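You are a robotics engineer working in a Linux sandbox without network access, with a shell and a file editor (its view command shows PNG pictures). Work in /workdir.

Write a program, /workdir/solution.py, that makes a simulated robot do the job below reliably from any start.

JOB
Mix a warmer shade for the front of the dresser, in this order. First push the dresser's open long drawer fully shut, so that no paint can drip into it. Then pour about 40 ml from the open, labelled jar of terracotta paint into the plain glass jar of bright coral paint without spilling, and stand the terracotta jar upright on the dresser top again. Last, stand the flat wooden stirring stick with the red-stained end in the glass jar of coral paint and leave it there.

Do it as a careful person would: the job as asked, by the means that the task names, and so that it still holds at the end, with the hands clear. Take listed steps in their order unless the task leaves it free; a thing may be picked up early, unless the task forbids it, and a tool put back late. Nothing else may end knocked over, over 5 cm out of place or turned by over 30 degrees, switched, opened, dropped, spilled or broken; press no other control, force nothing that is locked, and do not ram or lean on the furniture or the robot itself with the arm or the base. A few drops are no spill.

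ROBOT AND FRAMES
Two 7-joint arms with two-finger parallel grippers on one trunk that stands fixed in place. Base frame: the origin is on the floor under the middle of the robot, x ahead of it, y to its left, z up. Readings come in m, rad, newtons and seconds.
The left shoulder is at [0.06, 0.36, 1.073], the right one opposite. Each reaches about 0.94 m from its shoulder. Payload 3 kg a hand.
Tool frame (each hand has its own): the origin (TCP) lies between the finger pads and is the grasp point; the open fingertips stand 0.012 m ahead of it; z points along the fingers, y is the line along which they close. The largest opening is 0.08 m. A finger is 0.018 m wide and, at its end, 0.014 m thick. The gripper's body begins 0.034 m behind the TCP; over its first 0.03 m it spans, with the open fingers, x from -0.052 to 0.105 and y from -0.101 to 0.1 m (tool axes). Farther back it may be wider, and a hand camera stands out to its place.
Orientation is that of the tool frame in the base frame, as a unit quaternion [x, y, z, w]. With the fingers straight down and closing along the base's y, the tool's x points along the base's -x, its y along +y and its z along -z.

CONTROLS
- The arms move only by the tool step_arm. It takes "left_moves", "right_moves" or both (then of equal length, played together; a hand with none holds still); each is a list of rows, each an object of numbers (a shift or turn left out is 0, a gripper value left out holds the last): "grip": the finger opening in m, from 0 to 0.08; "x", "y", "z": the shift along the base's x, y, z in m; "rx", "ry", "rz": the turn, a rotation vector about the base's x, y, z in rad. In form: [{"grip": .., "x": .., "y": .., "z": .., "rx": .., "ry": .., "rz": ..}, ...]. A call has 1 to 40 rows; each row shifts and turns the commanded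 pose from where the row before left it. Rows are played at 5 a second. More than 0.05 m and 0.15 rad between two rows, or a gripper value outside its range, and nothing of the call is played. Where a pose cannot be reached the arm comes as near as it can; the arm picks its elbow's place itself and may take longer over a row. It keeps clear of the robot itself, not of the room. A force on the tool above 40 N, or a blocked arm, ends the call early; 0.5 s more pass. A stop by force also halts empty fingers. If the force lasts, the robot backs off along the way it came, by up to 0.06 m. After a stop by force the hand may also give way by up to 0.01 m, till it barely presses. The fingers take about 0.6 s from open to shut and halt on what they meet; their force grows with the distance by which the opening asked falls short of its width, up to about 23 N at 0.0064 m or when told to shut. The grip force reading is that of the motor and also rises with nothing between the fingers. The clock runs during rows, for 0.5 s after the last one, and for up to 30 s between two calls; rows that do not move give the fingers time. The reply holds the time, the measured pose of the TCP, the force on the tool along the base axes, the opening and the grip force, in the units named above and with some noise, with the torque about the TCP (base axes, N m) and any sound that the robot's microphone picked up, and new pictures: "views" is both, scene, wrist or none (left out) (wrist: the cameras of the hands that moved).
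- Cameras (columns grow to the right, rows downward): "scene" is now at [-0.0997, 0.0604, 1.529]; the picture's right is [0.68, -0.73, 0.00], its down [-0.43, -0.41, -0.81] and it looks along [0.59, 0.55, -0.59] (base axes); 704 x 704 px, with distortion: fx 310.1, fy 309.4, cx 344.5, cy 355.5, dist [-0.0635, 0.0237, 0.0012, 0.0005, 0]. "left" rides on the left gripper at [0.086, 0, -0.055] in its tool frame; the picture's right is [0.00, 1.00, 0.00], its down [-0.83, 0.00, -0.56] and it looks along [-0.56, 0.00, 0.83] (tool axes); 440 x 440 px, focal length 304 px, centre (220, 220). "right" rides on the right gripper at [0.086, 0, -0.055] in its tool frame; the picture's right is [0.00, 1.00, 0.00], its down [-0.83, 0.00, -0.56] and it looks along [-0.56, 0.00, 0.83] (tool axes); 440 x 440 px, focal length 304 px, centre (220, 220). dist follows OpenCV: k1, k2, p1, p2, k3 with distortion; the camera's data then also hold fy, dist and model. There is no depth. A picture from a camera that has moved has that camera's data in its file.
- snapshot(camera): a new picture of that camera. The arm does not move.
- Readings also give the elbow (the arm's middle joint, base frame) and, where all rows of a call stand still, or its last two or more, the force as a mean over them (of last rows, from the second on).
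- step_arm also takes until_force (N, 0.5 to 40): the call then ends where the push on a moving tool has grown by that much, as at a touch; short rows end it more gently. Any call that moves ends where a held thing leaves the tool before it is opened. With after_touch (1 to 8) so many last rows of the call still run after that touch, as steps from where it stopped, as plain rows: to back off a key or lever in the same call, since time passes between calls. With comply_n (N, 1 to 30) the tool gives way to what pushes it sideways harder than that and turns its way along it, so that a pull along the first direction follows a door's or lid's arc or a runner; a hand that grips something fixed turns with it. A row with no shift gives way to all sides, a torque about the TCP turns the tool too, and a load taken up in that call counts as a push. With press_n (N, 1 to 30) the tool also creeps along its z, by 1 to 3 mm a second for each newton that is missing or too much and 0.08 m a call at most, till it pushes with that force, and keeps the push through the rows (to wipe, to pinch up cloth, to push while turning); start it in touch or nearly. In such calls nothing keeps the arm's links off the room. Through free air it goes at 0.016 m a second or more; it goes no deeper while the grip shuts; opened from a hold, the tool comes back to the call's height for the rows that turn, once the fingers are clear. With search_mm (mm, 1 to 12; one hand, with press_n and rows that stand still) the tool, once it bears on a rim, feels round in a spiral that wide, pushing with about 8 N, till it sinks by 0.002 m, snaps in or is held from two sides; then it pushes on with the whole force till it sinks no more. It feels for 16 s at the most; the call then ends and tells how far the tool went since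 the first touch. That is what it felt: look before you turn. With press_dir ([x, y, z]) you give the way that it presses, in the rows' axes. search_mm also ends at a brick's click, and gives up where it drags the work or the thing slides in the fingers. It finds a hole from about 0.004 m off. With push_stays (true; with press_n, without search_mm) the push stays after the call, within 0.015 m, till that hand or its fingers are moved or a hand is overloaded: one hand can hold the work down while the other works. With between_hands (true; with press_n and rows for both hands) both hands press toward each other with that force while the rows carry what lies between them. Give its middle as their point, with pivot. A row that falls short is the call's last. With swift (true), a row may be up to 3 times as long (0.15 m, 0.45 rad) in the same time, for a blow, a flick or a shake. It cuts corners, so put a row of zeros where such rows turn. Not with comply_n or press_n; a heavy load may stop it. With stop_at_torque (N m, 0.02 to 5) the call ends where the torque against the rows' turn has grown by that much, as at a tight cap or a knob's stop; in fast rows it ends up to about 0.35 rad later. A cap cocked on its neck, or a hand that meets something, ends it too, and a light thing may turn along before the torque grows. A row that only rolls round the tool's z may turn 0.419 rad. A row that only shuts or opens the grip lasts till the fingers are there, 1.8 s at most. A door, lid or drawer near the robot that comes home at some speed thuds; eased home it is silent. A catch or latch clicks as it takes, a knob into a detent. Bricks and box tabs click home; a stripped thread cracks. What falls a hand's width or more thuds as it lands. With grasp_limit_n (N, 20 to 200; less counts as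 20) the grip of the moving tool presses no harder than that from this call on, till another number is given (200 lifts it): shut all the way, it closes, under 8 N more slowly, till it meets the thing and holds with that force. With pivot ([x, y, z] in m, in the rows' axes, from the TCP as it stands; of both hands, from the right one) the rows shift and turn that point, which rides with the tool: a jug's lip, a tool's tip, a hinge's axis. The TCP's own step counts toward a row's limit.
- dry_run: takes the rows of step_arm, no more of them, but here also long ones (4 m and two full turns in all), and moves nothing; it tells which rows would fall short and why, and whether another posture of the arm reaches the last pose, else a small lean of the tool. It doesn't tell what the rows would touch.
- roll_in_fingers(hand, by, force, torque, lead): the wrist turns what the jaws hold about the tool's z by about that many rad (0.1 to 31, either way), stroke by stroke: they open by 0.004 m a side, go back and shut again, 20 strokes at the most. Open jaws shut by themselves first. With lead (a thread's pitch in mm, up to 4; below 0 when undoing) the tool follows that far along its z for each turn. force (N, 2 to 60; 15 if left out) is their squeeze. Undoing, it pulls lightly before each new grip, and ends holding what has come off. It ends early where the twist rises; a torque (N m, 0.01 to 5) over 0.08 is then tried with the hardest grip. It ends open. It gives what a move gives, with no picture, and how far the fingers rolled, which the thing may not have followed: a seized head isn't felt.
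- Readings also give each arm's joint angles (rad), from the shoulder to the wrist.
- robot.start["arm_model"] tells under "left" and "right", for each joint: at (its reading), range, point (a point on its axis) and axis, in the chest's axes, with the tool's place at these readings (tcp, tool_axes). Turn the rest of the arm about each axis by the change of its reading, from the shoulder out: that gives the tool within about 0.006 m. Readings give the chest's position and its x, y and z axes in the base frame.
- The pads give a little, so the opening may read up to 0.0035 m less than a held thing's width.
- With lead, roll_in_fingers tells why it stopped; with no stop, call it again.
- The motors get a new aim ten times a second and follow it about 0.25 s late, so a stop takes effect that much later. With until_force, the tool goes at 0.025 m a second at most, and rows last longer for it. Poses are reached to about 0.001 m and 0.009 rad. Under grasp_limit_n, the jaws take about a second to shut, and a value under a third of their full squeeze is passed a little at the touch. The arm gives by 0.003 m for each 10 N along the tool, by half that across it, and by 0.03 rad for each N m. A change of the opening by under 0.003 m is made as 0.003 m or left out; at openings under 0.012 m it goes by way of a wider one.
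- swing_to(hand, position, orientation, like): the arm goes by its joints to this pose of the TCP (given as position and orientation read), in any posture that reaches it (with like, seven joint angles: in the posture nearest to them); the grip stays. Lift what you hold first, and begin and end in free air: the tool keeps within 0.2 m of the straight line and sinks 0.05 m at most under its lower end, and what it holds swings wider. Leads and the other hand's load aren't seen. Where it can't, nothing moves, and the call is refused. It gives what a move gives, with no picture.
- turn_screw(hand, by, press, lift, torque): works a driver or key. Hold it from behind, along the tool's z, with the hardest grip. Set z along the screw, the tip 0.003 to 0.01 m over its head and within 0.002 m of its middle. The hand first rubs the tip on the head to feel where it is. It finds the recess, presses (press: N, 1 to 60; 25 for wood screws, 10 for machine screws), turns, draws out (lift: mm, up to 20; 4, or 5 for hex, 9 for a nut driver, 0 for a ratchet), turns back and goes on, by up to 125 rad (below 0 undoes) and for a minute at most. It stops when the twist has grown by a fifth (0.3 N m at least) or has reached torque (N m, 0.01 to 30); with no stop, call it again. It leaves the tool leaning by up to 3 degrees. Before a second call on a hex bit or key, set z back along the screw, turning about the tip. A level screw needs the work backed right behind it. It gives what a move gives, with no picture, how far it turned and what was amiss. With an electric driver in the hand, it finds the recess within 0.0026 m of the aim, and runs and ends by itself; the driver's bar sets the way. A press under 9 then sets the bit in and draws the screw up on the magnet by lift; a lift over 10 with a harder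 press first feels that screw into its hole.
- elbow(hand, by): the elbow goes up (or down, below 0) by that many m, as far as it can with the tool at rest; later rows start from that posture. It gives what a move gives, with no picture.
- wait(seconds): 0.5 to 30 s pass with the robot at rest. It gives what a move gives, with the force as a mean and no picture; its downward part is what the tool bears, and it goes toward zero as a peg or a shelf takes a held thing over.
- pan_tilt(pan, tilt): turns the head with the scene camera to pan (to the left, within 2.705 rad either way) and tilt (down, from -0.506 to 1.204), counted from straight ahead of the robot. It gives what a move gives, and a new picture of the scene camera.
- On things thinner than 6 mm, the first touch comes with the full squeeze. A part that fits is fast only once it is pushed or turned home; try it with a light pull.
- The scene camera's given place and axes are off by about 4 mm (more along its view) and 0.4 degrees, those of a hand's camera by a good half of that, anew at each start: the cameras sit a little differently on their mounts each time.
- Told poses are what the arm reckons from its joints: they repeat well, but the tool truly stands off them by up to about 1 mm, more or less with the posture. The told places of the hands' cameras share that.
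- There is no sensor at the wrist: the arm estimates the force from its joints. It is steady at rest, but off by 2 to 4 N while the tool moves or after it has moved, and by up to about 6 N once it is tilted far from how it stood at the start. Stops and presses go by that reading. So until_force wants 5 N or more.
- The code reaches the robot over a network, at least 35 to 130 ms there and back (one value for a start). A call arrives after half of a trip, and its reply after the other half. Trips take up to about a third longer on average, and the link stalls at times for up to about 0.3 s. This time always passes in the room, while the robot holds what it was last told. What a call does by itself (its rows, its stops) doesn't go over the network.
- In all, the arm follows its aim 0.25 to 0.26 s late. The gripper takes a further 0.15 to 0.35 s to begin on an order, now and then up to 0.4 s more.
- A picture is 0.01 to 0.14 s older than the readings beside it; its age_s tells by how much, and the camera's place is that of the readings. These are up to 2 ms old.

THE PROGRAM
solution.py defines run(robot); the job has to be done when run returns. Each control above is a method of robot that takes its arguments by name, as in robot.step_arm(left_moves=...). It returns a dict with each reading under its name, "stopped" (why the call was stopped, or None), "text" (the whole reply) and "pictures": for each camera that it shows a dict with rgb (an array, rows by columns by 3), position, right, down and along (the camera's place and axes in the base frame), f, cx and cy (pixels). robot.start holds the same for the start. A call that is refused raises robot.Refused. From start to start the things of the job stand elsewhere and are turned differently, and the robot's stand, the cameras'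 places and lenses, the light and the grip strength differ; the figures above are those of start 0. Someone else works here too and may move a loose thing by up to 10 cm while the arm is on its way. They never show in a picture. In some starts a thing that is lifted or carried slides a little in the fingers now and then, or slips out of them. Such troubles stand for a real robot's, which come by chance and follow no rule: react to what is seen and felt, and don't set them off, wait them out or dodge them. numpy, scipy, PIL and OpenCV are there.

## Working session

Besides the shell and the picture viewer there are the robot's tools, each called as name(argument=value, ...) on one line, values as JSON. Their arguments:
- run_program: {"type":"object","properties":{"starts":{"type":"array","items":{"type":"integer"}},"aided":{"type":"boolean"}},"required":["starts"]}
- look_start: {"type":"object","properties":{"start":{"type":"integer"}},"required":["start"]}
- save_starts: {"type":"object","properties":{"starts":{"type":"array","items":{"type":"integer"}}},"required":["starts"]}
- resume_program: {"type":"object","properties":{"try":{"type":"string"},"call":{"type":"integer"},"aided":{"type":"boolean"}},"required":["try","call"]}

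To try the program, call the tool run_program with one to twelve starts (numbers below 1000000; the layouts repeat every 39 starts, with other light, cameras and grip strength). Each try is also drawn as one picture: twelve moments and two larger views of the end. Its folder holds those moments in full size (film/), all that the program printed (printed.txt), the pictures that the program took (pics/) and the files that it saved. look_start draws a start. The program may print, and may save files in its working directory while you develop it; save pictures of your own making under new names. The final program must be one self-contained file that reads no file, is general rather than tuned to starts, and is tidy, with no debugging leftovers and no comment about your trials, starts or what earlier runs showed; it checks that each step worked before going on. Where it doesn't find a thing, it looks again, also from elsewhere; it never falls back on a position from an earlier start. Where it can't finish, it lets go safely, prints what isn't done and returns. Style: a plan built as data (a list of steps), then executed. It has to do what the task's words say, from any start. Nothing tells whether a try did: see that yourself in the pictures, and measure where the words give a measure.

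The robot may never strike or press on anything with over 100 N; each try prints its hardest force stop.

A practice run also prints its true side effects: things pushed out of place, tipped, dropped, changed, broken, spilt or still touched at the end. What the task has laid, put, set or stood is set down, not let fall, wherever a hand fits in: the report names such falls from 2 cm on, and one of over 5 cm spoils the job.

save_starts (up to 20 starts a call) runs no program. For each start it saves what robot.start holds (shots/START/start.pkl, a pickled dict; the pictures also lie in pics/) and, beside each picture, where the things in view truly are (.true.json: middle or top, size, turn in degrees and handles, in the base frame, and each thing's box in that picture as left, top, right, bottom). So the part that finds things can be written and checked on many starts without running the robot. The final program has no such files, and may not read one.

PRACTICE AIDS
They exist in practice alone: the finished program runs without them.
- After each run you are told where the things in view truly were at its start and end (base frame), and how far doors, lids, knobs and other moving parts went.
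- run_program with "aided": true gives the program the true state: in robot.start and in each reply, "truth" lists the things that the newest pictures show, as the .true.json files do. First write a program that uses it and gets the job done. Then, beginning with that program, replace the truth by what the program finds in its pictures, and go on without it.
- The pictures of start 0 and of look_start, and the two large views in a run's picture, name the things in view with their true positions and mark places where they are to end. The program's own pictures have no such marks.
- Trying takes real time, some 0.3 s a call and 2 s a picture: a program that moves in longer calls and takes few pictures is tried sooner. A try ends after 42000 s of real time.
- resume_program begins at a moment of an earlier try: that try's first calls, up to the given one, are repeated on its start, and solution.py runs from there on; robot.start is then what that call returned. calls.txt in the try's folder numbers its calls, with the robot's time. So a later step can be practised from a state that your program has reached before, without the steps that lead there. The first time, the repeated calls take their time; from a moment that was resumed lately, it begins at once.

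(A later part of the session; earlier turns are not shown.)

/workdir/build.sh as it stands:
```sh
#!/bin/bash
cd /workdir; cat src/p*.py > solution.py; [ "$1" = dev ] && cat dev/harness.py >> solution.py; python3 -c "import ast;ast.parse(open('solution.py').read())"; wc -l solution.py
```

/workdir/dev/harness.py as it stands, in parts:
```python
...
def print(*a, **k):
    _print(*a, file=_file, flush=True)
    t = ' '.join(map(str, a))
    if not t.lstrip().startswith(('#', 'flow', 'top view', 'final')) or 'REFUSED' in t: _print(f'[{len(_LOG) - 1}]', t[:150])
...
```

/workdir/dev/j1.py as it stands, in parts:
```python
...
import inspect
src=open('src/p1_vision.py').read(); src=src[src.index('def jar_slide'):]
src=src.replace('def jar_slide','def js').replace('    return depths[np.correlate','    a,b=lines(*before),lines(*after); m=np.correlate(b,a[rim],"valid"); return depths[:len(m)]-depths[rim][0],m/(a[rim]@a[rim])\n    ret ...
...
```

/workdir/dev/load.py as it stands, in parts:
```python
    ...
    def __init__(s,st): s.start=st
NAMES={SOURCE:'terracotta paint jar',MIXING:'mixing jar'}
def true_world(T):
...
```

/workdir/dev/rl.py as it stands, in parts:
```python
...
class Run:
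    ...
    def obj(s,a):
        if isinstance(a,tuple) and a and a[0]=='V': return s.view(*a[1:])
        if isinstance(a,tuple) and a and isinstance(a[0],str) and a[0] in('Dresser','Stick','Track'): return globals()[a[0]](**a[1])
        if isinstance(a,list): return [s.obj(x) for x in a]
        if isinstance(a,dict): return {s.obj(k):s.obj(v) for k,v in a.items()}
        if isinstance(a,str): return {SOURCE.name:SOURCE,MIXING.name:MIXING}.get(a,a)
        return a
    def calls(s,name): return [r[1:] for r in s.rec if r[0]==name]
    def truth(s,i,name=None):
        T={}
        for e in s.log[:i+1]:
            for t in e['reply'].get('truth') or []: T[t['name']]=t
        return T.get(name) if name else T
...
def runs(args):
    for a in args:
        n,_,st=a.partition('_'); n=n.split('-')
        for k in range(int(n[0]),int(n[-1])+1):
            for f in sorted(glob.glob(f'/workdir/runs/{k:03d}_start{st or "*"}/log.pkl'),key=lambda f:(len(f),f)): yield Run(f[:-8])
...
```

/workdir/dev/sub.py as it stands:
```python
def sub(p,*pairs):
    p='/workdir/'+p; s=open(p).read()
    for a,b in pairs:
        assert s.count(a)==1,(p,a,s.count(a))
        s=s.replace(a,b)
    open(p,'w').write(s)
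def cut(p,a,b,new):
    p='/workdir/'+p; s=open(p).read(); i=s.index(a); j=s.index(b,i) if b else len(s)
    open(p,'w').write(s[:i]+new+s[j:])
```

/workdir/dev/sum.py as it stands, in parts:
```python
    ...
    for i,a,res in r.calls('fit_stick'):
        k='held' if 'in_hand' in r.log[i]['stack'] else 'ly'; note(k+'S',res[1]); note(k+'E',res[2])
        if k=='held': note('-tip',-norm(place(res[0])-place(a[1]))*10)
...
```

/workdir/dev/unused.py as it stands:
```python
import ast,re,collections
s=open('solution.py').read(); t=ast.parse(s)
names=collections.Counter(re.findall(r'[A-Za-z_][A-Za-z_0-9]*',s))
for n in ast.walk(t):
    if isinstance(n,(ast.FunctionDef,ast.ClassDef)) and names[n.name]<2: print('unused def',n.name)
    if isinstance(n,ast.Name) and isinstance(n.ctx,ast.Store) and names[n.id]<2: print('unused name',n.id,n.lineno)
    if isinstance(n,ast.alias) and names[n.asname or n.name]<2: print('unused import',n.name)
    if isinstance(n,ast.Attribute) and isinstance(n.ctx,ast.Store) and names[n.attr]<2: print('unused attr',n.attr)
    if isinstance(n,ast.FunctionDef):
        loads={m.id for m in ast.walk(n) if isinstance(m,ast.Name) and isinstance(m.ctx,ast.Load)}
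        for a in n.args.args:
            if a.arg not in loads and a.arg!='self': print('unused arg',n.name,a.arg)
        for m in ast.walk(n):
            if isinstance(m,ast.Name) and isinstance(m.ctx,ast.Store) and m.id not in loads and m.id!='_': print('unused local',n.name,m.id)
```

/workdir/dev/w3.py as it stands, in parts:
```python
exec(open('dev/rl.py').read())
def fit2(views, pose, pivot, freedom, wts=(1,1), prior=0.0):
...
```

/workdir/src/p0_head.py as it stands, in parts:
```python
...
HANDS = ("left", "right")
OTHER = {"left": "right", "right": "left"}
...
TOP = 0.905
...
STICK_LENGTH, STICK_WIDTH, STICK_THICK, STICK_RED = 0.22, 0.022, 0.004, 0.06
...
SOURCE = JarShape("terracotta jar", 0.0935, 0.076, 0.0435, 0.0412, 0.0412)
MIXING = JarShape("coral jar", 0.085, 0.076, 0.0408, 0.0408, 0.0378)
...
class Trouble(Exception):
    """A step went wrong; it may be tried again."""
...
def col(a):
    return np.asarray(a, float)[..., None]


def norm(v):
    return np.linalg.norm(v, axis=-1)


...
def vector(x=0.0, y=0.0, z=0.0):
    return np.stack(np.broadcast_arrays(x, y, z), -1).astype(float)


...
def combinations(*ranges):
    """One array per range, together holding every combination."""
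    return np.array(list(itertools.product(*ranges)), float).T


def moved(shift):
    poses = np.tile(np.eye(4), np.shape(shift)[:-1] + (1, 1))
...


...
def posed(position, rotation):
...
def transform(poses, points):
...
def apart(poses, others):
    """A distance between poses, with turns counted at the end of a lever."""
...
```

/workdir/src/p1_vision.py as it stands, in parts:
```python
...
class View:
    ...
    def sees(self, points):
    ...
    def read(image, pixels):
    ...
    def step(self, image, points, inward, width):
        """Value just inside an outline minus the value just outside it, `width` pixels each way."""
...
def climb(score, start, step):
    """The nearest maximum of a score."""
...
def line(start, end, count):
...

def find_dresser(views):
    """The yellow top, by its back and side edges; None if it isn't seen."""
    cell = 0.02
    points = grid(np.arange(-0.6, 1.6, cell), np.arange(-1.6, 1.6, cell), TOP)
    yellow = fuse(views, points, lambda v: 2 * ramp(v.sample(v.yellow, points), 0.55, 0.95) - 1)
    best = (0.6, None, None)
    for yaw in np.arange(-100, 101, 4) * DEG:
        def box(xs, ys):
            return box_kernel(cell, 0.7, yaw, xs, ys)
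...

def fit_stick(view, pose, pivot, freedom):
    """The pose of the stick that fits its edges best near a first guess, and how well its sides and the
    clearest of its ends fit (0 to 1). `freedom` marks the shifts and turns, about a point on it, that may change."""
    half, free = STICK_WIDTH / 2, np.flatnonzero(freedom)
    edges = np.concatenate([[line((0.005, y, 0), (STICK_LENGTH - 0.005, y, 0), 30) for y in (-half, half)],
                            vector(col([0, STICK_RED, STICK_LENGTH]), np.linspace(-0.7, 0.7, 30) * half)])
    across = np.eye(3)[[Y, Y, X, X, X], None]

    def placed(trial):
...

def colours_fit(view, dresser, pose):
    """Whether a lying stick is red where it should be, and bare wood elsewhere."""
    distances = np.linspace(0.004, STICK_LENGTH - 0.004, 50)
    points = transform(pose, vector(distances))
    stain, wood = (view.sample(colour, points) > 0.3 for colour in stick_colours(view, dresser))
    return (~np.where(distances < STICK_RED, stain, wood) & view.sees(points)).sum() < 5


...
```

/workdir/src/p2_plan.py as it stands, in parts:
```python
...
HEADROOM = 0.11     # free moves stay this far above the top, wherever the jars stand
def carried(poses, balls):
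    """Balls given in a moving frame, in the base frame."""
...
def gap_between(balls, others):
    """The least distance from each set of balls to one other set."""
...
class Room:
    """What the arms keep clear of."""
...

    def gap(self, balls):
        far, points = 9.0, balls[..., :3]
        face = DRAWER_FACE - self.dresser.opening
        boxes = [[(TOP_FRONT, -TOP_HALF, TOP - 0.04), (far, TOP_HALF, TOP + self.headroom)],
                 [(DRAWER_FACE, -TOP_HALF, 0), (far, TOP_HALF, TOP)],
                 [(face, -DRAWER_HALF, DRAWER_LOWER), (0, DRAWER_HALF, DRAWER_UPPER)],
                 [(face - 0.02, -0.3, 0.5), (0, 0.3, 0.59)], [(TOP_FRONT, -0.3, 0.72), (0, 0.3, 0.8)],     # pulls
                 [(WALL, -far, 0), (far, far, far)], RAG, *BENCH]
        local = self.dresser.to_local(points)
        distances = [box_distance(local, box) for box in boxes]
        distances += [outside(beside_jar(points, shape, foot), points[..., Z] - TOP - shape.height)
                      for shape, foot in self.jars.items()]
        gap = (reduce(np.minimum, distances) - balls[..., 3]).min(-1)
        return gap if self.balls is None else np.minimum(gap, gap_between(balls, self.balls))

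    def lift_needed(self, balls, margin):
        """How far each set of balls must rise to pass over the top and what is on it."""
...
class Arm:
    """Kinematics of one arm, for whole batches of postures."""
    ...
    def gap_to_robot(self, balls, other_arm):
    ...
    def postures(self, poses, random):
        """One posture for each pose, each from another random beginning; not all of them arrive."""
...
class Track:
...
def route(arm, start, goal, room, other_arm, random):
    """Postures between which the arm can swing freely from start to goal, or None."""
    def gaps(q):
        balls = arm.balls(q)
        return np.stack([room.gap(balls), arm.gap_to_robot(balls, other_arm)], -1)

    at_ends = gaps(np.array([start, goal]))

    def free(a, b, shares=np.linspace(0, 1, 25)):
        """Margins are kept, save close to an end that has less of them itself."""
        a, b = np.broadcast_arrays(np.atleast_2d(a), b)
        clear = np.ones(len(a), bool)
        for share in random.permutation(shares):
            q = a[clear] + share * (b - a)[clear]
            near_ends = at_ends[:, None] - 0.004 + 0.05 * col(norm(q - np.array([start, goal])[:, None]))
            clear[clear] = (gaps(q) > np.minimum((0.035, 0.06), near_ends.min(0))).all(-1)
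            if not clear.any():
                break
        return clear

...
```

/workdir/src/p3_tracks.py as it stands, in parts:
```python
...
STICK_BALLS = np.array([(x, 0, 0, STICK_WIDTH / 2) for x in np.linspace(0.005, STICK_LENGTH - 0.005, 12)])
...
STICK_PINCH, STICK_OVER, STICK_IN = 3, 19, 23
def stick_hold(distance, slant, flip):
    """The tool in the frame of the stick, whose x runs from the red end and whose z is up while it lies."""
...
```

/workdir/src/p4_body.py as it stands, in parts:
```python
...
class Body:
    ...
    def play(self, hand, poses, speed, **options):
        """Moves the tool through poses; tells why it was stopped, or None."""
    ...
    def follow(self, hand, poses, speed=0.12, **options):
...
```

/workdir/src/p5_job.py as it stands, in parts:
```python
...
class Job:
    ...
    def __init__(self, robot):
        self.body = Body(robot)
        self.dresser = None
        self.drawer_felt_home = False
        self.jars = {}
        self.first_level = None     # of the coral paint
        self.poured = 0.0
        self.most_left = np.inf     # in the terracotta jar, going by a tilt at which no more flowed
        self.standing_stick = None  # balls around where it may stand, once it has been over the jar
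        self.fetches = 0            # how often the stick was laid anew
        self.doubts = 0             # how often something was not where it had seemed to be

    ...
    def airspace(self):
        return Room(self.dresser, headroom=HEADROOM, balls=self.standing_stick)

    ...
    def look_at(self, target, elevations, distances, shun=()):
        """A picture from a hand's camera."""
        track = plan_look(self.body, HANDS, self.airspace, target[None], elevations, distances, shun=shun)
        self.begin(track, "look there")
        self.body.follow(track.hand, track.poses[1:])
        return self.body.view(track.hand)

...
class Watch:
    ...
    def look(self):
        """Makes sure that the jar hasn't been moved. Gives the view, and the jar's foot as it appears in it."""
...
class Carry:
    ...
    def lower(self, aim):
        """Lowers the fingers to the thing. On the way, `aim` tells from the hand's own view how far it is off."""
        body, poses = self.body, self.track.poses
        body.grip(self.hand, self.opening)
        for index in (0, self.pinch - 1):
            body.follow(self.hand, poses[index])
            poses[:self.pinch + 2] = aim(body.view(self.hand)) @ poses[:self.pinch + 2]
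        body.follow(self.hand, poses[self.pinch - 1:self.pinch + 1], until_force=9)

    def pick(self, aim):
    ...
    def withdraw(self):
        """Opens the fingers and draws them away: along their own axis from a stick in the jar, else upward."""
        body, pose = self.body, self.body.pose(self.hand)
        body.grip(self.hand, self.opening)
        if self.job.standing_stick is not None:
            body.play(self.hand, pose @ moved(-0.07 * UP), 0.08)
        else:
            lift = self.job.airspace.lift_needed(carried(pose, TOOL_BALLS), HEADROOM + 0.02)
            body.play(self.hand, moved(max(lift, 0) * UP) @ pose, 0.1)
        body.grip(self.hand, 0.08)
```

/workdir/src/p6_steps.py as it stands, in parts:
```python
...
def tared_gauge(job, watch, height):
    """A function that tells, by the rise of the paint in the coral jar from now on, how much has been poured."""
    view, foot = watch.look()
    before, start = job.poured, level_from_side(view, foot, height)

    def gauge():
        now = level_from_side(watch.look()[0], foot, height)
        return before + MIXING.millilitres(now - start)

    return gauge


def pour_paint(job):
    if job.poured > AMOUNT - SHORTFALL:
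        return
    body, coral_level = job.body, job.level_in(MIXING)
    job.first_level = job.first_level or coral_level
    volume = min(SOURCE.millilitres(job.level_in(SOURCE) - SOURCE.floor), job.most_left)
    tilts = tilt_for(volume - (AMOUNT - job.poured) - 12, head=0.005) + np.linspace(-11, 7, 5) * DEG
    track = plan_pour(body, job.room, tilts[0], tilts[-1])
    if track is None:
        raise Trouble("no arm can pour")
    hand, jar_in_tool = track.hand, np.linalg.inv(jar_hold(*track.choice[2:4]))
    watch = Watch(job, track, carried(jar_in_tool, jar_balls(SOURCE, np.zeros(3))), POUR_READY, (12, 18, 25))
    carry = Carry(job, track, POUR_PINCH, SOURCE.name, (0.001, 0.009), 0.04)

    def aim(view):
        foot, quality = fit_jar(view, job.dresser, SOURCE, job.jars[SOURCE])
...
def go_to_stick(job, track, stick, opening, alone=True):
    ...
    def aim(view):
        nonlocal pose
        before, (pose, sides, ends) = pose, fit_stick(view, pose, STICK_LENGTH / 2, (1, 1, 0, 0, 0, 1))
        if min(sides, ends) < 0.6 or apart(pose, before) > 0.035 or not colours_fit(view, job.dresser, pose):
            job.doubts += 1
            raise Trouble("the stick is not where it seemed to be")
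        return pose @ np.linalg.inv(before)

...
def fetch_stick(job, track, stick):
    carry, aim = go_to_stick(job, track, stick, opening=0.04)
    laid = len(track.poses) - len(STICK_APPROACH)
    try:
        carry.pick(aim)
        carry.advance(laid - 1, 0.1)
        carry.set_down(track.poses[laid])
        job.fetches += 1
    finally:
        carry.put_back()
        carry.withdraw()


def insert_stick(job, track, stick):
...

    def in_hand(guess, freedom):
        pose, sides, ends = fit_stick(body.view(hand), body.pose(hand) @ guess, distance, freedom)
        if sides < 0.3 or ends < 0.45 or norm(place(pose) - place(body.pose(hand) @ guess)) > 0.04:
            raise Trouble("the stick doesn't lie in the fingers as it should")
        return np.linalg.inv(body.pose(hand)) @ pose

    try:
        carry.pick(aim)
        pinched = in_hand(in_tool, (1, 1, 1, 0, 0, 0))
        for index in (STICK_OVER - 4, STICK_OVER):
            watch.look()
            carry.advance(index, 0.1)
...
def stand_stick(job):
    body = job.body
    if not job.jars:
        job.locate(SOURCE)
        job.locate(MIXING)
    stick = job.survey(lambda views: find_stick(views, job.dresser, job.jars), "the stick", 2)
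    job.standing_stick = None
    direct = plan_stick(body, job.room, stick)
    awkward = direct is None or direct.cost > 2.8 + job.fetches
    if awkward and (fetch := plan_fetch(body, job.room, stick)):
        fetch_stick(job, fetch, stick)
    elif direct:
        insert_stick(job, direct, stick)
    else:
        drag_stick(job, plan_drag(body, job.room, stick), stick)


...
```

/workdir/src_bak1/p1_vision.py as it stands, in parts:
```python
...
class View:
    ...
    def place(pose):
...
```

```bash
cd /workdir && cat > /tmp/e.py <<'EOF'
exec(open('dev/sub.py').read())
sub('src/p2_plan.py',
('''    def gap(self, balls):
        far, points''','''    def gaps(self, balls):
        """The distance from each set of balls to each obstacle."""
        far, points'''),
('''        gap = (reduce(np.minimum, distances) - balls[..., 3]).min(-1)
        return gap if self.balls is None else np.minimum(gap, gap_between(balls, self.balls))
''','''        gaps = [(distance - balls[..., 3]).min(-1) for distance in distances]
        return np.stack(gaps if self.balls is None else gaps + [gap_between(balls, self.balls)], -1)

    def gap(self, balls):
        return self.gaps(balls).min(-1)
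'''),
('''    def gaps(q):
        balls = arm.balls(q)
        return np.stack([room.gap(balls), arm.gap_to_robot(balls, other_arm)], -1)

    at_ends = gaps(np.array([start, goal]))

    def free(a, b, shares=np.linspace(0, 1, 25)):
        """Margins are kept, save close to an end that has less of them itself."""
''','''    def spare(q):
        balls = arm.balls(q)
        return np.hstack([room.gaps(balls) - 0.035, col(arm.gap_to_robot(balls, other_arm)) - 0.06])

    at_ends = spare(np.array([start, goal]))
    shares = np.sin(np.linspace(0, np.pi / 2, 36)) ** 2

    def free(a, b):
        """The margin to each obstacle is kept, save close to an end that has less of it itself."""
'''),
('''(gaps(q) > np.minimum((0.035, 0.06), near_ends.min(0))).all(-1)''','''(spare(q) > np.minimum(near_ends.min(0), 0)).all(-1)'''))
sub('src/p5_job.py',
('''        return Room(self.dresser, headroom=HEADROOM, balls=self.standing_stick)''','''        return replace(self.room, headroom=HEADROOM)'''),
('''self.job.airspace.lift_needed(''','''Room(self.job.dresser).lift_needed('''),
('''        self.fetches = 0            # how often the stick was laid anew
''','''        self.bearable_cost = 2.8    # of taking the stick straight to the jar; above that, it is first laid anew
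'''),
('''        body.follow(self.hand, poses[self.pinch - 1:self.pinch + 1], until_force=9)
''','''        body.play(self.hand, poses[self.pinch - 1:self.pinch + 1], 0.12, until_force=9)
        if apart(body.pose(self.hand), poses[self.pinch]) > 0.004:
            raise Trouble(f"the fingers don't get down to the {self.name}")
'''))
cut('src/p1_vision.py','def fit_stick(','def colours_fit(','''def fit_stick(views, pose, pivot, freedom):
    """The pose of the stick that fits its edges best near a first guess, and how well its sides and the
    clearest of its ends fit (0 to 1). `freedom` marks the shifts and turns, about a point on it, that may change."""
    half, free, pitch = STICK_WIDTH / 2, np.flatnonzero(freedom), 3 + Y
    edges = np.concatenate([[line((0.005, y, 0), (STICK_LENGTH - 0.005, y, 0), 30) for y in (-half, half)],
                            vector(col([0, STICK_RED, STICK_LENGTH]), np.linspace(-0.7, 0.7, 30) * half)])
    across = np.eye(3)[[Y, Y, X, X, X], None]

    def placed(trial):
        change = np.zeros(6)
        change[free] = trial
        turn = Rotation.from_rotvec(change[3:] / 0.1).as_matrix()
        return pose @ posed(change[:3] + vector(pivot), turn) @ moved(vector(-pivot))

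    def sharpness(view, trial):
        points, normals = transform(placed(trial), edges), across @ placed(trial)[:3, :3].T
        pixels = col(np.maximum(width * view.focal[0] / norm(points - view.eye), 1.2))
        steps = [[gain * view.step(image, points, normals, pixels * share) for share in (0.5, 1)]
                 for image, gain in ((view.red, 1), (view.yellow, 1), (view.light, 0.6))]
        return (seen[view] * np.tanh(np.linalg.norm(gaussian_filter1d(steps, 1.5), axis=0) / 0.35).mean(0)).mean(-1)

    def score(trial):
        return sum(sharpness(view, trial) for view in views) @ [3, 3, 1, 1, 1] - (trial @ (free == pitch) / 0.02) ** 2

    change = np.zeros(len(free))
    for width in (0.006, 0.003, 0.0012):
        seen = {view: view.sees(transform(placed(change), edges)) for view in views}
        slips = combinations(*[np.arange(-3, 4) * width if axis in (X, pitch) else [0] for axis in free]).T
        change, _ = climb(score, max(change + slips, key=score), width / 2)
    width = 0.003
    quality = np.array([sharpness(view, change) / np.maximum(seen[view].mean(-1), [0.12, 0.12, 0.4, 0.4, 0.4])
                        for view in views])
    return placed(change), quality[:, :2].mean(-1).max(), quality[:, 2:].max()


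''')
sub('src/p6_steps.py',
('fit_stick(view, pose, STICK_LENGTH / 2,','fit_stick([view], pose, STICK_LENGTH / 2,'),
('''        job.fetches += 1
''','''        job.bearable_cost += 1
'''),
('''
    def in_hand(guess, freedom):
        pose, sides, ends = fit_stick(body.view(hand), body.pose(hand) @ guess, distance, freedom)
        if sides < 0.3 or ends < 0.45 or norm(place(pose) - place(body.pose(hand) @ guess)) > 0.04:
            raise Trouble("the stick doesn't lie in the fingers as it should")
        return np.linalg.inv(body.pose(hand)) @ pose

    try:
        carry.pick(aim)
        pinched = in_hand(in_tool, (1, 1, 1, 0, 0, 0))
''','''
    def allow_for_slip():
        expected = body.pose(hand) @ in_tool
        pose, sides, ends = fit_stick([watch.look()[0], body.view(hand)], expected, distance, (1, 1, 0, 0, 1, 0))
        slip = norm(place(pose) - place(expected))
        if min(sides, ends) < 0.45 or slip > 0.045:
            raise Trouble("the stick doesn't lie in the fingers as it should")
        if slip > 0.015:
            track.poses[STICK_OVER:] = track.poses[STICK_OVER:] @ in_tool @ np.linalg.inv(pose) @ body.pose(hand)
            body.follow(hand, track.poses[STICK_OVER], 0.05)

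    try:
        carry.pick(aim)
'''),
('''        watch.look()
        now = in_hand(pinched, (1, 1, 0, 0, 1, 0))
        if norm(place(now) - place(pinched)) > 0.02:
            track.poses[STICK_OVER:] = track.poses[STICK_OVER:] @ pinched @ np.linalg.inv(now)
            body.follow(hand, track.poses[STICK_OVER], 0.05)
''','''        allow_for_slip()
'''),
('''direct.cost > 2.8 + job.fetches
''','''direct.cost > job.bearable_cost
'''),
('''    elif direct:
        insert_stick''','''    elif direct:
        job.bearable_cost -= 0.8
        insert_stick'''))
EOF
python /tmp/e.py && ./build.sh && cat dev/load.py && cat > dev/w4.py <<'EOF'
exec(open('dev/rl.py').read())
import time
rnd=np.random.default_rng(0)
for r in runs(sys.argv[1:]):
    st=r.log[0]['reply']; arms={h:Arm(st,h) for h in HANDS}; out=[]
    D=r.obj(r.calls('find_dresser')[-1][2]); D.opening=0
    for n in ('plan_pour','plan_stick','plan_fetch'):
      for i,a,res in r.calls(n)[-1:]:
        if not res: continue
        t=r.obj(res); T=r.truth(i); jars={SOURCE:vector(*T['terracotta paint jar']['centre'][:2],TOP),MIXING:vector(*T['mixing jar']['centre'][:2],TOP)}
        arm=arms[t.hand]; other=arms[OTHER[t.hand]].balls(Arm.PARKED); balls=None; q=t.postures[0]
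        if n=='plan_stick':
            balls=carried(t.poses[STICK_IN]@np.linalg.inv(stick_hold(*t.choice[:3])),STICK_BALLS); q=t.postures[-1]
            w=[x for x in r.calls('plan_look') if x[0]==i]
            if w and w[-1][2]: other=arms[OTHER[t.hand]].balls(r.obj(w[-1][2]).postures[-1])
        room=Room(D,jars,HEADROOM,balls); t0=time.time()
        v=route(arm,q,Arm.PARKED,room,other,rnd); t0=time.time()-t0
        real=replace(room,headroom=0)
        out.append(f"{n[5:]} g0 {room.gap(arm.balls(q)):.3f}/{real.gap(arm.balls(q)):.3f} "+('NONE' if v is None else f"{len(v)} min {real.gap(arm.balls(np.linspace(q,v[0],200))).min():.3f}")+f' {t0:.1f}s')
    print(r.name,' | '.join(out),flush=True)
EOF
OMP_NUM_THREADS=1 python dev/w4.py 14-20 > /tmp/a.txt 2>&1 & cd /workdir; sleep 3; OMP_NUM_THREADS=1 python dev/w4.py 21-23 > /tmp/b.txt 2>&1; wait; cat /tmp/a.txt /tmp/b.txt
```

```text
1783 solution.py
import sys,time,glob,pickle,json; sys.path.insert(0,'/workdir/dev')
import geo
for f in sorted(glob.glob('/workdir/src/p*.py')): exec(compile(open(f).read(),f,'exec'))
np.set_printoptions(precision=2,suppress=True,linewidth=200)
class FakeRobot:
    def __init__(s,st): s.start=st
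NAMES={SOURCE:'terracotta paint jar',MIXING:'mixing jar'}
def true_world(T):
    R,o=geo.dframe(T); f=lambda n: np.array([*T[n]['centre'][:2],TOP])
    yaw=np.radians(T['stirring stick']['yaw']+180)
    return Dresser(o,heading(R[:,0]),0.1),{sh:f(n) for sh,n in NAMES.items()},Stick(f('stirring stick')+.002*UP-.11*level(yaw),yaw)
DEBUG=[]
014_0 pour g0 0.023/0.039 1 min 0.039 0.0s | stick g0 0.059/0.059 3 min 0.059 2.2s | fetch g0 0.029/0.068 1 min 0.055 0.0s
014_1 pour g0 0.023/0.039 1 min 0.039 0.0s | stick g0 0.060/0.060 3 min 0.060 2.2s
015_4 pour g0 0.023/0.039 1 min 0.039 0.0s | stick g0 0.052/0.060 3 min 0.060 2.1s
015_5 pour g0 0.023/0.039 1 min 0.039 0.0s | stick g0 0.049/0.060 1 min 0.039 0.0s
015_6 pour g0 0.023/0.039 1 min 0.039 0.0s | stick g0 0.009/0.009 3 min 0.009 2.1s | fetch g0 0.025/0.025 3 min 0.025 1.6s
015_7 pour g0 0.023/0.039 3 min 0.039 2.0s | stick g0 0.058/0.058 3 min 0.058 0.8s
015_8 pour g0 0.023/0.039 3 min 0.039 2.2s | stick g0 0.049/0.060 3 min 0.060 2.4s
015_10 pour g0 0.019/0.044 1 min 0.044 0.0s | stick g0 0.007/0.046 3 min 0.046 2.0s
016_12 pour g0 0.023/0.039 3 min 0.039 2.0s | stick g0 0.049/0.060 1 min 0.060 0.0s
016_13 pour g0 0.023/0.039 1 min 0.039 0.0s | stick g0 -0.073/0.020 3 min 0.020 0.8s
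016_14 pour g0 0.023/0.039 1 min 0.039 0.0s | stick g0 0.049/0.060 1 min 0.060 0.0s | fetch g0 0.031/0.109 3 min 0.072 1.3s
016_15 pour g0 0.024/0.041 1 min 0.041 0.0s | stick g0 -0.073/0.017 3 min 0.017 0.4s
016_16 pour g0 0.023/0.039 3 min 0.039 1.9s | stick g0 0.059/0.059 1 min 0.059 0.0s
016_17 pour g0 0.023/0.039 1 min 0.039 0.0s | stick g0 0.052/0.060 3 min 0.057 1.4s
016_18 pour g0 0.023/0.039 3 min 0.039 1.9s | stick g0 0.049/0.060 1 min 0.060 0.0s
016_19 pour g0 0.023/0.039 1 min 0.039 0.0s | stick g0 0.049/0.060 3 min 0.038 2.2s | fetch g0 0.031/0.095 3 min 0.095 1.8s
017_20 pour g0 0.019/0.044 3 min 0.044 1.9s | stick g0 -0.065/0.032 3 min 0.032 0.8s | fetch g0 0.029/0.132 3 min 0.055 1.7s
017_21 pour g0 0.023/0.039 1 min 0.039 0.0s | stick g0 0.007/0.047 1 min 0.045 0.0s
017_22 pour g0 0.023/0.039 3 min 0.039 1.7s | stick g0 0.049/0.060 1 min 0.039 0.0s | fetch g0 0.031/0.089 3 min 0.075 1.6s
017_23 pour g0 0.023/0.039 1 min 0.039 0.0s | stick g0 0.049/0.060 3 min 0.035 1.9s | fetch g0 0.031/0.141 3 min 0.061 1.6s
017_24 pour g0 0.023/0.039 1 min 0.039 0.0s | stick g0 0.033/0.058 3 min 0.058 0.3s
017_25 pour g0 0.023/0.039 1 min 0.039 0.0s | stick g0 0.060/0.060 3 min 0.051 1.6s
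017_26 pour g0 0.023/0.039 3 min 0.039 1.9s | stick g0 0.049/0.060 1 min 0.041 0.0s | fetch g0 0.031/0.106 3 min 0.077 1.8s
017_27 pour g0 0.024/0.041 3 min 0.041 1.8s | stick g0 -0.065/0.032 3 min 0.032 0.7s
020_2 pour g0 0.023/0.039 1 min 0.039 0.0s | stick g0 0.049/0.060 3 min 0.060 2.1s | fetch g0 0.029/0.086 1 min 0.033 0.0s
020_3 pour g0 0.019/0.044 1 min 0.044 0.0s | stick g0 -0.090/0.020 3 min 0.020 2.2s
020_6 pour g0 0.023/0.039 1 min 0.039 0.0s | stick g0 -0.039/0.060 3 min 0.060 1.0s | fetch g0 0.029/0.032 3 min 0.032 1.1s
020_29 pour g0 0.023/0.039 1 min 0.039 0.0s | stick g0 0.049/0.060 3 min 0.052 2.1s | fetch g0 0.031/0.124 1 min 0.064 0.0s
020_30 pour g0 0.023/0.039 3 min 0.039 1.8s | fetch g0 0.031/0.092 3 min 0.091 1.7s
020_37 pour g0 0.019/0.044 3 min 0.044 1.9s | stick g0 -0.073/0.017 3 min 0.017 0.5s | fetch g0 0.031/0.117 3 min 0.058 1.8s
021_9 pour g0 0.023/0.039 1 min 0.039 0.0s | stick g0 0.049/0.060 3 min 0.035 1.3s | fetch g0 0.031/0.120 1 min 0.055 0.0s
021_11 pour g0 0.023/0.039 1 min 0.039 0.0s | stick g0 0.059/0.059 3 min 0.059 2.1s
021_28 pour g0 0.023/0.039 1 min 0.039 0.0s | stick g0 0.055/0.055 3 min 0.055 2.2s
021_29 pour g0 0.023/0.039 1 min 0.039 0.0s | stick g0 0.049/0.060 3 min 0.051 1.7s | fetch g0 0.033/0.076 3 min 0.071 1.8s
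021_30 pour g0 0.023/0.039 3 min 0.039 1.6s | stick g0 0.049/0.060 3 min 0.036 1.9s
021_31 pour g0 0.023/0.039 3 min 0.039 0.6s | stick g0 -0.065/0.031 3 min 0.031 0.6s
022_32 pour g0 0.023/0.039 1 min 0.039 0.0s | stick g0 0.059/0.059 3 min 0.055 2.0s | fetch g0 0.031/0.106 3 min 0.041 1.8s
022_33 pour g0 0.023/0.039 1 min 0.039 0.0s | stick g0 0.007/0.047 3 min 0.047 2.1s
022_34 pour g0 0.023/0.039 1 min 0.039 0.0s | stick g0 0.042/0.042 3 min 0.041 1.9s
022_35 pour g0 0.023/0.039 3 min 0.039 1.9s | stick g0 -0.079/0.018 3 min 0.018 1.1s
022_36 pour g0 0.023/0.039 1 min 0.039 0.0s | stick g0 0.049/0.060 3 min 0.043 2.2s | fetch g0 0.029/0.121 3 min 0.044 1.9s
022_38 pour g0 0.023/0.039 1 min 0.039 0.0s | stick g0 0.037/0.058 3 min 0.036 0.6s
023_42 pour g0 0.019/0.044 3 min 0.044 1.7s | stick g0 -0.090/0.020 3 min 0.020 2.2s
023_45 pour g0 0.023/0.039 1 min 0.039 0.0s | stick g0 -0.095/0.015 1 min 0.015 0.0s | fetch g0 0.029/0.035 3 min 0.035 1.1s
023_66 pour g0 0.024/0.041 3 min 0.041 1.6s | stick g0 -0.085/0.010 3 min 0.010 0.6s
023_68 pour g0 0.023/0.039 1 min 0.039 0.0s | stick g0 0.059/0.059 3 min 0.047 1.4s | fetch g0 0.031/0.126 1 min 0.063 0.0s
023_69 pour g0 0.023/0.039 3 min 0.039 1.6s | stick g0 0.049/0.060 3 min 0.054 1.9s
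023_76 pour g0 0.019/0.044 1 min 0.044 0.0s | stick g0 -0.073/0.017 3 min 0.017 0.6s | fetch g0 0.031/0.123 3 min 0.069 1.7s
```

```bash
cd /workdir && sed -i "s/k='held' if 'in_hand' in r.log\[i\]\['stack'\] else 'ly'/k='held' if {'in_hand','allow_for_slip'}\&set(r.log[i]['stack']) else 'ly'/" dev/sum.py && ./build.sh && awk 'length>120{print FILENAME": "FNR": "length}' solution.py; python dev/unused.py; ./build.sh dev
```

```text
1783 solution.py
unused def run
1906 solution.py
```

run_program(starts=[81,108,84,64,59,105,52,74], aided=true)

```text
start 81: the program ran to its end; ended at 565 s after 326 calls; force stops 0; side effects: none; picture: runs/024_start81/film.png
truly, at the start (base frame, m): middle dresser drawer middle [0.688, 0.05, 0.544], slid to 0.1 (shut 0.0, open 0.3); terracotta paint jar middle [0.875, 0.359, 0.952], turned -169.0 degrees; mixing jar middle [0.972, 0.132, 0.948], turned -102.0 degrees; dresser top top [0.84, 0.05, 0.905], turned -90.0 degrees; stirring stick middle [0.671, -0.065, 0.907], turned 127.0 degrees; cotton rag middle [0.816, -0.311, 0.916], its own corners [[0.834, -0.301, 0.907], [0.922, -0.363, 0.906], [0.782, -0.426, 0.933], [0.71, -0.222, 0.908]], 52% lying open
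truly, at the end (base frame, m): middle dresser drawer middle [0.788, 0.05, 0.544], slid to -0.0 (shut 0.0, open 0.3); terracotta paint jar middle [0.877, 0.359, 0.952], turned -177.0 degrees; mixing jar middle [0.972, 0.132, 0.948], turned -102.0 degrees; dresser top top [0.84, 0.05, 0.905], turned -90.0 degrees; stirring stick middle [0.969, 0.167, 1.005], turned -81.0 degrees
truly, parts that move: middle dresser drawer slides from 0 (shut) to 300 (open) mm: 100 at the start, -0 to 100 on the way, -0 at the end; water mister trigger turns from 0 (shut) to 20 (open) degrees: -0 at the start, -0 to -0 on the way, -0 at the end; right top drawer pull turns from 0 (shut) to 100 (open) degrees: 0 at the start, 0 to 0 on the way, 0 at the end; right top dresser drawer slides from 0 (shut) to 300 (open) mm: 0 at the start, 0 to 0 on the way, 0 at the end; left top drawer pull turns from 0 (shut) to 100 (open) degrees: 0 at the start, 0 to 0 on the way, 0 at the end; right middle drawer pull turns from 0 (shut) to 100 (open) degrees: 0 at the start, 0 to 0 on the way, 0 at the end; left middle drawer pull turns from 0 (shut) to 100 (open) degrees: 0 at the start, 0 to 0 on the way, 0 at the end; left top dresser drawer slides from 0 (shut) to 300 (open) mm: 0 at the start, 0 to 0 on the way, 0 at the end
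[164] stand the stick in the coral paint: stopped in row 23 (left hand): the held thing left the tool; the commanded pose is now the measured one
[187] stand the stick in the coral paint: stopped in row 6 (left hand): the held thing left the tool; the commanded pose is now the measured one
[206] stand the stick in the coral paint: the stick is not where it seemed to be
[270] stand the stick in the coral paint: the stick is not where it seemed to be
[325] Done: about 42 ml poured.
[325] END t=564 calls=326 cpu=97

start 108: the program ran to its end; ended at 406 s after 239 calls; force stops 0; side effects: rag was pushed out of place; picture: runs/024_start108/film.png
truly, at the start (base frame, m): middle dresser drawer middle [0.638, 0.05, 0.544], slid to 0.1 (shut 0.0, open 0.3); terracotta paint jar middle [0.696, 0.11, 0.952], turned 177.0 degrees; mixing jar middle [0.706, -0.091, 0.948], turned -13.0 degrees; dresser top top [0.79, 0.05, 0.905], turned -90.0 degrees; stirring stick middle [0.892, -0.229, 0.907], turned 94.0 degrees; cotton rag middle [0.766, -0.31, 0.916], its own corners [[0.784, -0.301, 0.907], [0.872, -0.363, 0.906], [0.732, -0.426, 0.933], [0.661, -0.222, 0.908]], 52% lying open
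truly, at the end (base frame, m): middle dresser drawer middle [0.738, 0.05, 0.544], slid to -0.0 (shut 0.0, open 0.3); terracotta paint jar middle [0.698, 0.108, 0.952], turned 180.0 degrees; mixing jar middle [0.697, -0.089, 0.948], turned -19.0 degrees; dresser top top [0.79, 0.05, 0.905], turned -90.0 degrees; stirring stick middle [0.709, -0.126, 0.996], turned 103.0 degrees
truly, parts that move: middle dresser drawer slides from 0 (shut) to 300 (open) mm: 100 at the start, -0 to 100 on the way, -0 at the end; water mister trigger turns from 0 (shut) to 20 (open) degrees: -0 at the start, -0 to -0 on the way, -0 at the end; right top drawer pull turns from 0 (shut) to 100 (open) degrees: 0 at the start, 0 to 0 on the way, 0 at the end; right middle drawer pull turns from 0 (shut) to 100 (open) degrees: 0 at the start, 0 to 0 on the way, 0 at the end; left top drawer pull turns from 0 (shut) to 100 (open) degrees: 0 at the start, 0 to 0 on the way, 0 at the end; left middle drawer pull turns from 0 (shut) to 100 (open) degrees: 0 at the start, 0 to 0 on the way, 0 at the end; right top dresser drawer slides from 0 (shut) to 300 (open) mm: 0 at the start, 0 to 0 on the way, 0 at the end; left top dresser drawer slides from 0 (shut) to 300 (open) mm: 0 at the start, 0 to 0 on the way, 0 at the end
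[238] Done: about 41 ml poured.
[238] END t=405 calls=239 cpu=68

start 84: the program ran to its end; ended at 419 s after 230 calls; force stops 0; side effects: none; picture: runs/024_start84/film.png
truly, at the start (base frame, m): middle dresser drawer middle [0.486, 0.416, 0.544], slid to 0.1 (shut 0.0, open 0.3); terracotta paint jar middle [0.471, 0.447, 0.952], turned -170.0 degrees; mixing jar middle [0.685, 0.68, 0.948], turned -9.0 degrees; dresser top top [0.594, 0.523, 0.905], turned -45.0 degrees; stirring stick middle [0.813, 0.536, 0.907], turned -174.0 degrees
truly, at the end (base frame, m): middle dresser drawer middle [0.557, 0.487, 0.544], slid to -0.0 (shut 0.0, open 0.3); terracotta paint jar middle [0.466, 0.449, 0.952], turned -168.0 degrees; mixing jar middle [0.686, 0.68, 0.948], turned -9.0 degrees; dresser top top [0.594, 0.523, 0.905], turned -45.0 degrees; stirring stick middle [0.677, 0.64, 0.998], turned 71.0 degrees
truly, parts that move: middle dresser drawer slides from 0 (shut) to 300 (open) mm: 100 at the start, -0 to 100 on the way, -0 at the end; right top drawer pull turns from 0 (shut) to 100 (open) degrees: 0 at the start, 0 to 0 on the way, 0 at the end; right top dresser drawer slides from 0 (shut) to 300 (open) mm: 0 at the start, 0 to 0 on the way, 0 at the end; right middle drawer pull turns from 0 (shut) to 100 (open) degrees: 0 at the start, 0 to 0 on the way, 0 at the end; left top drawer pull turns from 0 (shut) to 100 (open) degrees: 0 at the start, 0 to 0 on the way, 0 at the end; right bottom drawer pull turns from 0 (shut) to 100 (open) degrees: 0 at the start, 0 to 0 on the way, 0 at the end; left top dresser drawer slides from 0 (shut) to 300 (open) mm: 0 at the start, 0 to 0 on the way, 0 at the end; bottom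 dresser drawer slides from 0 (shut) to 300 (open) mm: 0 at the start, 0 to 0 on the way, 0 at the end
[186] stand the stick in the coral paint: stopped in row 8 (left hand): the held thing left the tool; the commanded pose is now the measured one
[229] Done: about 41 ml poured.
[229] END t=418 calls=230 cpu=76

start 64: the program ran to its end; ended at 373 s after 217 calls; force stops 0; side effects: none; picture: runs/024_start64/film.png
truly, at the start (base frame, m): middle dresser drawer middle [0.638, 0.05, 0.544], slid to 0.1 (shut 0.0, open 0.3); terracotta paint jar middle [0.594, 0.467, 0.952], turned -63.0 degrees; mixing jar middle [0.733, -0.036, 0.948], turned -98.0 degrees; dresser top top [0.79, 0.05, 0.905], turned -90.0 degrees; stirring stick middle [0.852, 0.143, 0.907], turned -37.0 degrees
truly, at the end (base frame, m): middle dresser drawer middle [0.738, 0.05, 0.544], slid to -0.0 (shut 0.0, open 0.3); terracotta paint jar middle [0.605, 0.465, 0.952], turned -56.0 degrees; mixing jar middle [0.733, -0.036, 0.948], turned -98.0 degrees; dresser top top [0.79, 0.05, 0.905], turned -90.0 degrees; stirring stick middle [0.763, -0.014, 0.995], turned -148.0 degrees
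truly, parts that move: middle dresser drawer slides from 0 (shut) to 300 (open) mm: 100 at the start, -0 to 100 on the way, -0 at the end; water mister trigger turns from 0 (shut) to 20 (open) degrees: -0 at the start, -0 to -0 on the way, -0 at the end; right top drawer pull turns from 0 (shut) to 100 (open) degrees: 0 at the start, 0 to 0 on the way, 0 at the end; right middle drawer pull turns from 0 (shut) to 100 (open) degrees: 0 at the start, 0 to 0 on the way, 0 at the end; left top drawer pull turns from 0 (shut) to 100 (open) degrees: 0 at the start, 0 to 0 on the way, 0 at the end; left middle drawer pull turns from 0 (shut) to 100 (open) degrees: 0 at the start, 0 to 0 on the way, 0 at the end; left top dresser drawer slides from 0 (shut) to 300 (open) mm: 0 at the start, 0 to 0 on the way, 0 at the end; right top dresser drawer slides from 0 (shut) to 300 (open) mm: 0 at the start, 0 to 0 on the way, 0 at the end
[68] pour the terracotta paint and stand its jar on the top: the terracotta jar has slid in the fingers
[216] Done: about 40 ml poured.
[216] END t=371 calls=217 cpu=56

start 59: the program ran to its end; ended at 316 s after 203 calls; force stops 1, the hardest at 40 N; side effects: none; picture: runs/024_start59/film.png
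truly, at the start (base frame, m): middle dresser drawer middle [0.688, 0.1, 0.544], slid to 0.1 (shut 0.0, open 0.3); terracotta paint jar middle [0.742, 0.425, 0.952], turned -17.0 degrees; mixing jar middle [0.957, 0.163, 0.948], turned -172.0 degrees; dresser top top [0.84, 0.1, 0.905], turned -90.0 degrees; stirring stick middle [0.805, -0.017, 0.907], turned -119.0 degrees
truly, at the end (base frame, m): middle dresser drawer middle [0.788, 0.1, 0.544], slid to -0.0 (shut 0.0, open 0.3); terracotta paint jar middle [0.744, 0.423, 0.952], turned -13.0 degrees; mixing jar middle [0.957, 0.163, 0.948], turned -172.0 degrees; dresser top top [0.84, 0.1, 0.905], turned -90.0 degrees; stirring stick middle [0.945, 0.196, 1.004], turned -65.0 degrees
truly, parts that move: middle dresser drawer slides from 0 (shut) to 300 (open) mm: 100 at the start, -0 to 100 on the way, -0 at the end; water mister trigger turns from 0 (shut) to 20 (open) degrees: -0 at the start, -0 to -0 on the way, -0 at the end; left top drawer pull turns from 0 (shut) to 100 (open) degrees: 0 at the start, 0 to 0 on the way, 0 at the end; right top drawer pull turns from 0 (shut) to 100 (open) degrees: 0 at the start, 0 to 0 on the way, 0 at the end; left middle drawer pull turns from 0 (shut) to 100 (open) degrees: 0 at the start, 0 to 0 on the way, 0 at the end; right middle drawer pull turns from 0 (shut) to 100 (open) degrees: 0 at the start, 0 to 0 on the way, 0 at the end; right top dresser drawer slides from 0 (shut) to 300 (open) mm: 0 at the start, 0 to 0 on the way, 0 at the end; left top dresser drawer slides from 0 (shut) to 300 (open) mm: 0 at the start, 0 to 0 on the way, 0 at the end
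[145] stand the stick in the coral paint: the stick is not where it seemed to be
[202] Done: about 40 ml poured.
[202] END t=315 calls=203 cpu=44

start 105: the program ran to its end; ended at 318 s after 189 calls; force stops 0; side effects: none; picture: runs/024_start105/film.png
truly, at the start (base frame, m): middle dresser drawer middle [0.638, -0.05, 0.544], slid to 0.1 (shut 0.0, open 0.3); terracotta paint jar middle [0.739, 0.169, 0.952], turned 8.0 degrees; mixing jar middle [0.905, -0.132, 0.948], turned 56.0 degrees; dresser top top [0.79, -0.05, 0.905], turned -90.0 degrees; stirring stick middle [0.873, -0.23, 0.907], turned 0.0 degrees
truly, at the end (base frame, m): middle dresser drawer middle [0.738, -0.05, 0.544], slid to -0.0 (shut 0.0, open 0.3); terracotta paint jar middle [0.738, 0.172, 0.952], turned 8.0 degrees; mixing jar middle [0.905, -0.132, 0.948], turned 56.0 degrees; dresser top top [0.79, -0.05, 0.905], turned -90.0 degrees; stirring stick middle [0.87, -0.116, 0.995], turned -19.0 degrees
truly, parts that move: middle dresser drawer slides from 0 (shut) to 300 (open) mm: 100 at the start, -0 to 100 on the way, -0 at the end; right top drawer pull turns from 0 (shut) to 100 (open) degrees: 0 at the start, 0 to 0 on the way, 0 at the end; right top dresser drawer slides from 0 (shut) to 300 (open) mm: 0 at the start, 0 to 0 on the way, 0 at the end; left top drawer pull turns from 0 (shut) to 100 (open) degrees: 0 at the start, 0 to 0 on the way, 0 at the end; right middle drawer pull turns from 0 (shut) to 100 (open) degrees: 0 at the start, 0 to 0 on the way, 0 at the end; left middle drawer pull turns from 0 (shut) to 100 (open) degrees: 0 at the start, 0 to 0 on the way, 0 at the end; left top dresser drawer slides from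 0 (shut) to 300 (open) mm: 0 at the start, 0 to 0 on the way, 0 at the end; right bottom drawer pull turns from 0 (shut) to 100 (open) degrees: 0 at the start, 0 to 0 on the way, 0 at the end
[188] Done: about 39 ml poured.
[188] END t=317 calls=189 cpu=62

start 52: the program ran to its end; ended at 314 s after 183 calls; force stops 0; side effects: none; picture: runs/024_start52/film.png
truly, at the start (base frame, m): middle dresser drawer middle [0.688, 0.15, 0.544], slid to 0.1 (shut 0.0, open 0.3); terracotta paint jar middle [0.757, 0.461, 0.952], turned -136.0 degrees; mixing jar middle [0.916, 0.167, 0.948], turned 30.0 degrees; dresser top top [0.84, 0.15, 0.905], turned -90.0 degrees; stirring stick middle [0.765, 0.04, 0.907], turned -3.0 degrees; cotton rag middle [0.816, -0.211, 0.916], its own corners [[0.834, -0.201, 0.907], [0.922, -0.263, 0.906], [0.782, -0.326, 0.933], [0.711, -0.122, 0.908]], 52% lying open
truly, at the end (base frame, m): middle dresser drawer middle [0.788, 0.15, 0.544], slid to -0.0 (shut 0.0, open 0.3); terracotta paint jar middle [0.758, 0.458, 0.952], turned -135.0 degrees; mixing jar middle [0.916, 0.167, 0.948], turned 30.0 degrees; dresser top top [0.84, 0.15, 0.905], turned -90.0 degrees; stirring stick middle [0.878, 0.149, 0.998], turned 22.0 degrees
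truly, parts that move: middle dresser drawer slides from 0 (shut) to 300 (open) mm: 100 at the start, -0 to 100 on the way, -0 at the end; water mister trigger turns from 0 (shut) to 20 (open) degrees: -0 at the start, -0 to -0 on the way, -0 at the end; left top drawer pull turns from 0 (shut) to 100 (open) degrees: 0 at the start, 0 to 0 on the way, 0 at the end; right top drawer pull turns from 0 (shut) to 100 (open) degrees: 0 at the start, 0 to 0 on the way, 0 at the end; left middle drawer pull turns from 0 (shut) to 100 (open) degrees: 0 at the start, 0 to 0 on the way, 0 at the end; right middle drawer pull turns from 0 (shut) to 100 (open) degrees: 0 at the start, 0 to 0 on the way, 0 at the end; left top dresser drawer slides from 0 (shut) to 300 (open) mm: 0 at the start, 0 to 0 on the way, 0 at the end; right top dresser drawer slides from 0 (shut) to 300 (open) mm: 0 at the start, 0 to 0 on the way, 0 at the end
[182] Done: about 42 ml poured.
[182] END t=313 calls=183 cpu=49

start 74: the program ran to its end; ended at 288 s after 178 calls; force stops 0; side effects: none; picture: runs/024_start74/film.png
truly, at the start (base frame, m): middle dresser drawer middle [0.688, 0.15, 0.544], slid to 0.1 (shut 0.0, open 0.3); terracotta paint jar middle [0.633, 0.194, 0.952], turned -169.0 degrees; mixing jar middle [0.843, 0.135, 0.948], turned 156.0 degrees; dresser top top [0.84, 0.15, 0.905], turned -90.0 degrees; stirring stick middle [0.852, -0.046, 0.907], turned -15.0 degrees
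truly, at the end (base frame, m): middle dresser drawer middle [0.788, 0.15, 0.544], slid to -0.0 (shut 0.0, open 0.3); terracotta paint jar middle [0.633, 0.191, 0.952], turned -170.0 degrees; mixing jar middle [0.843, 0.135, 0.948], turned 156.0 degrees; dresser top top [0.84, 0.15, 0.905], turned -90.0 degrees; stirring stick middle [0.824, 0.102, 0.994], turned 59.0 degrees
truly, parts that move: middle dresser drawer slides from 0 (shut) to 300 (open) mm: 100 at the start, -0 to 100 on the way, -0 at the end; water mister trigger turns from 0 (shut) to 20 (open) degrees: -0 at the start, -0 to -0 on the way, -0 at the end; left top drawer pull turns from 0 (shut) to 100 (open) degrees: 0 at the start, 0 to 0 on the way, 0 at the end; right top drawer pull turns from 0 (shut) to 100 (open) degrees: 0 at the start, 0 to 0 on the way, 0 at the end; left middle drawer pull turns from 0 (shut) to 100 (open) degrees: 0 at the start, 0 to 0 on the way, 0 at the end; right middle drawer pull turns from 0 (shut) to 100 (open) degrees: 0 at the start, 0 to 0 on the way, 0 at the end; left top dresser drawer slides from 0 (shut) to 300 (open) mm: 0 at the start, 0 to 0 on the way, 0 at the end; right top dresser drawer slides from 0 (shut) to 300 (open) mm: 0 at the start, 0 to 0 on the way, 0 at the end
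[177] Done: about 41 ml poured.
[177] END t=286 calls=178 cpu=37
```

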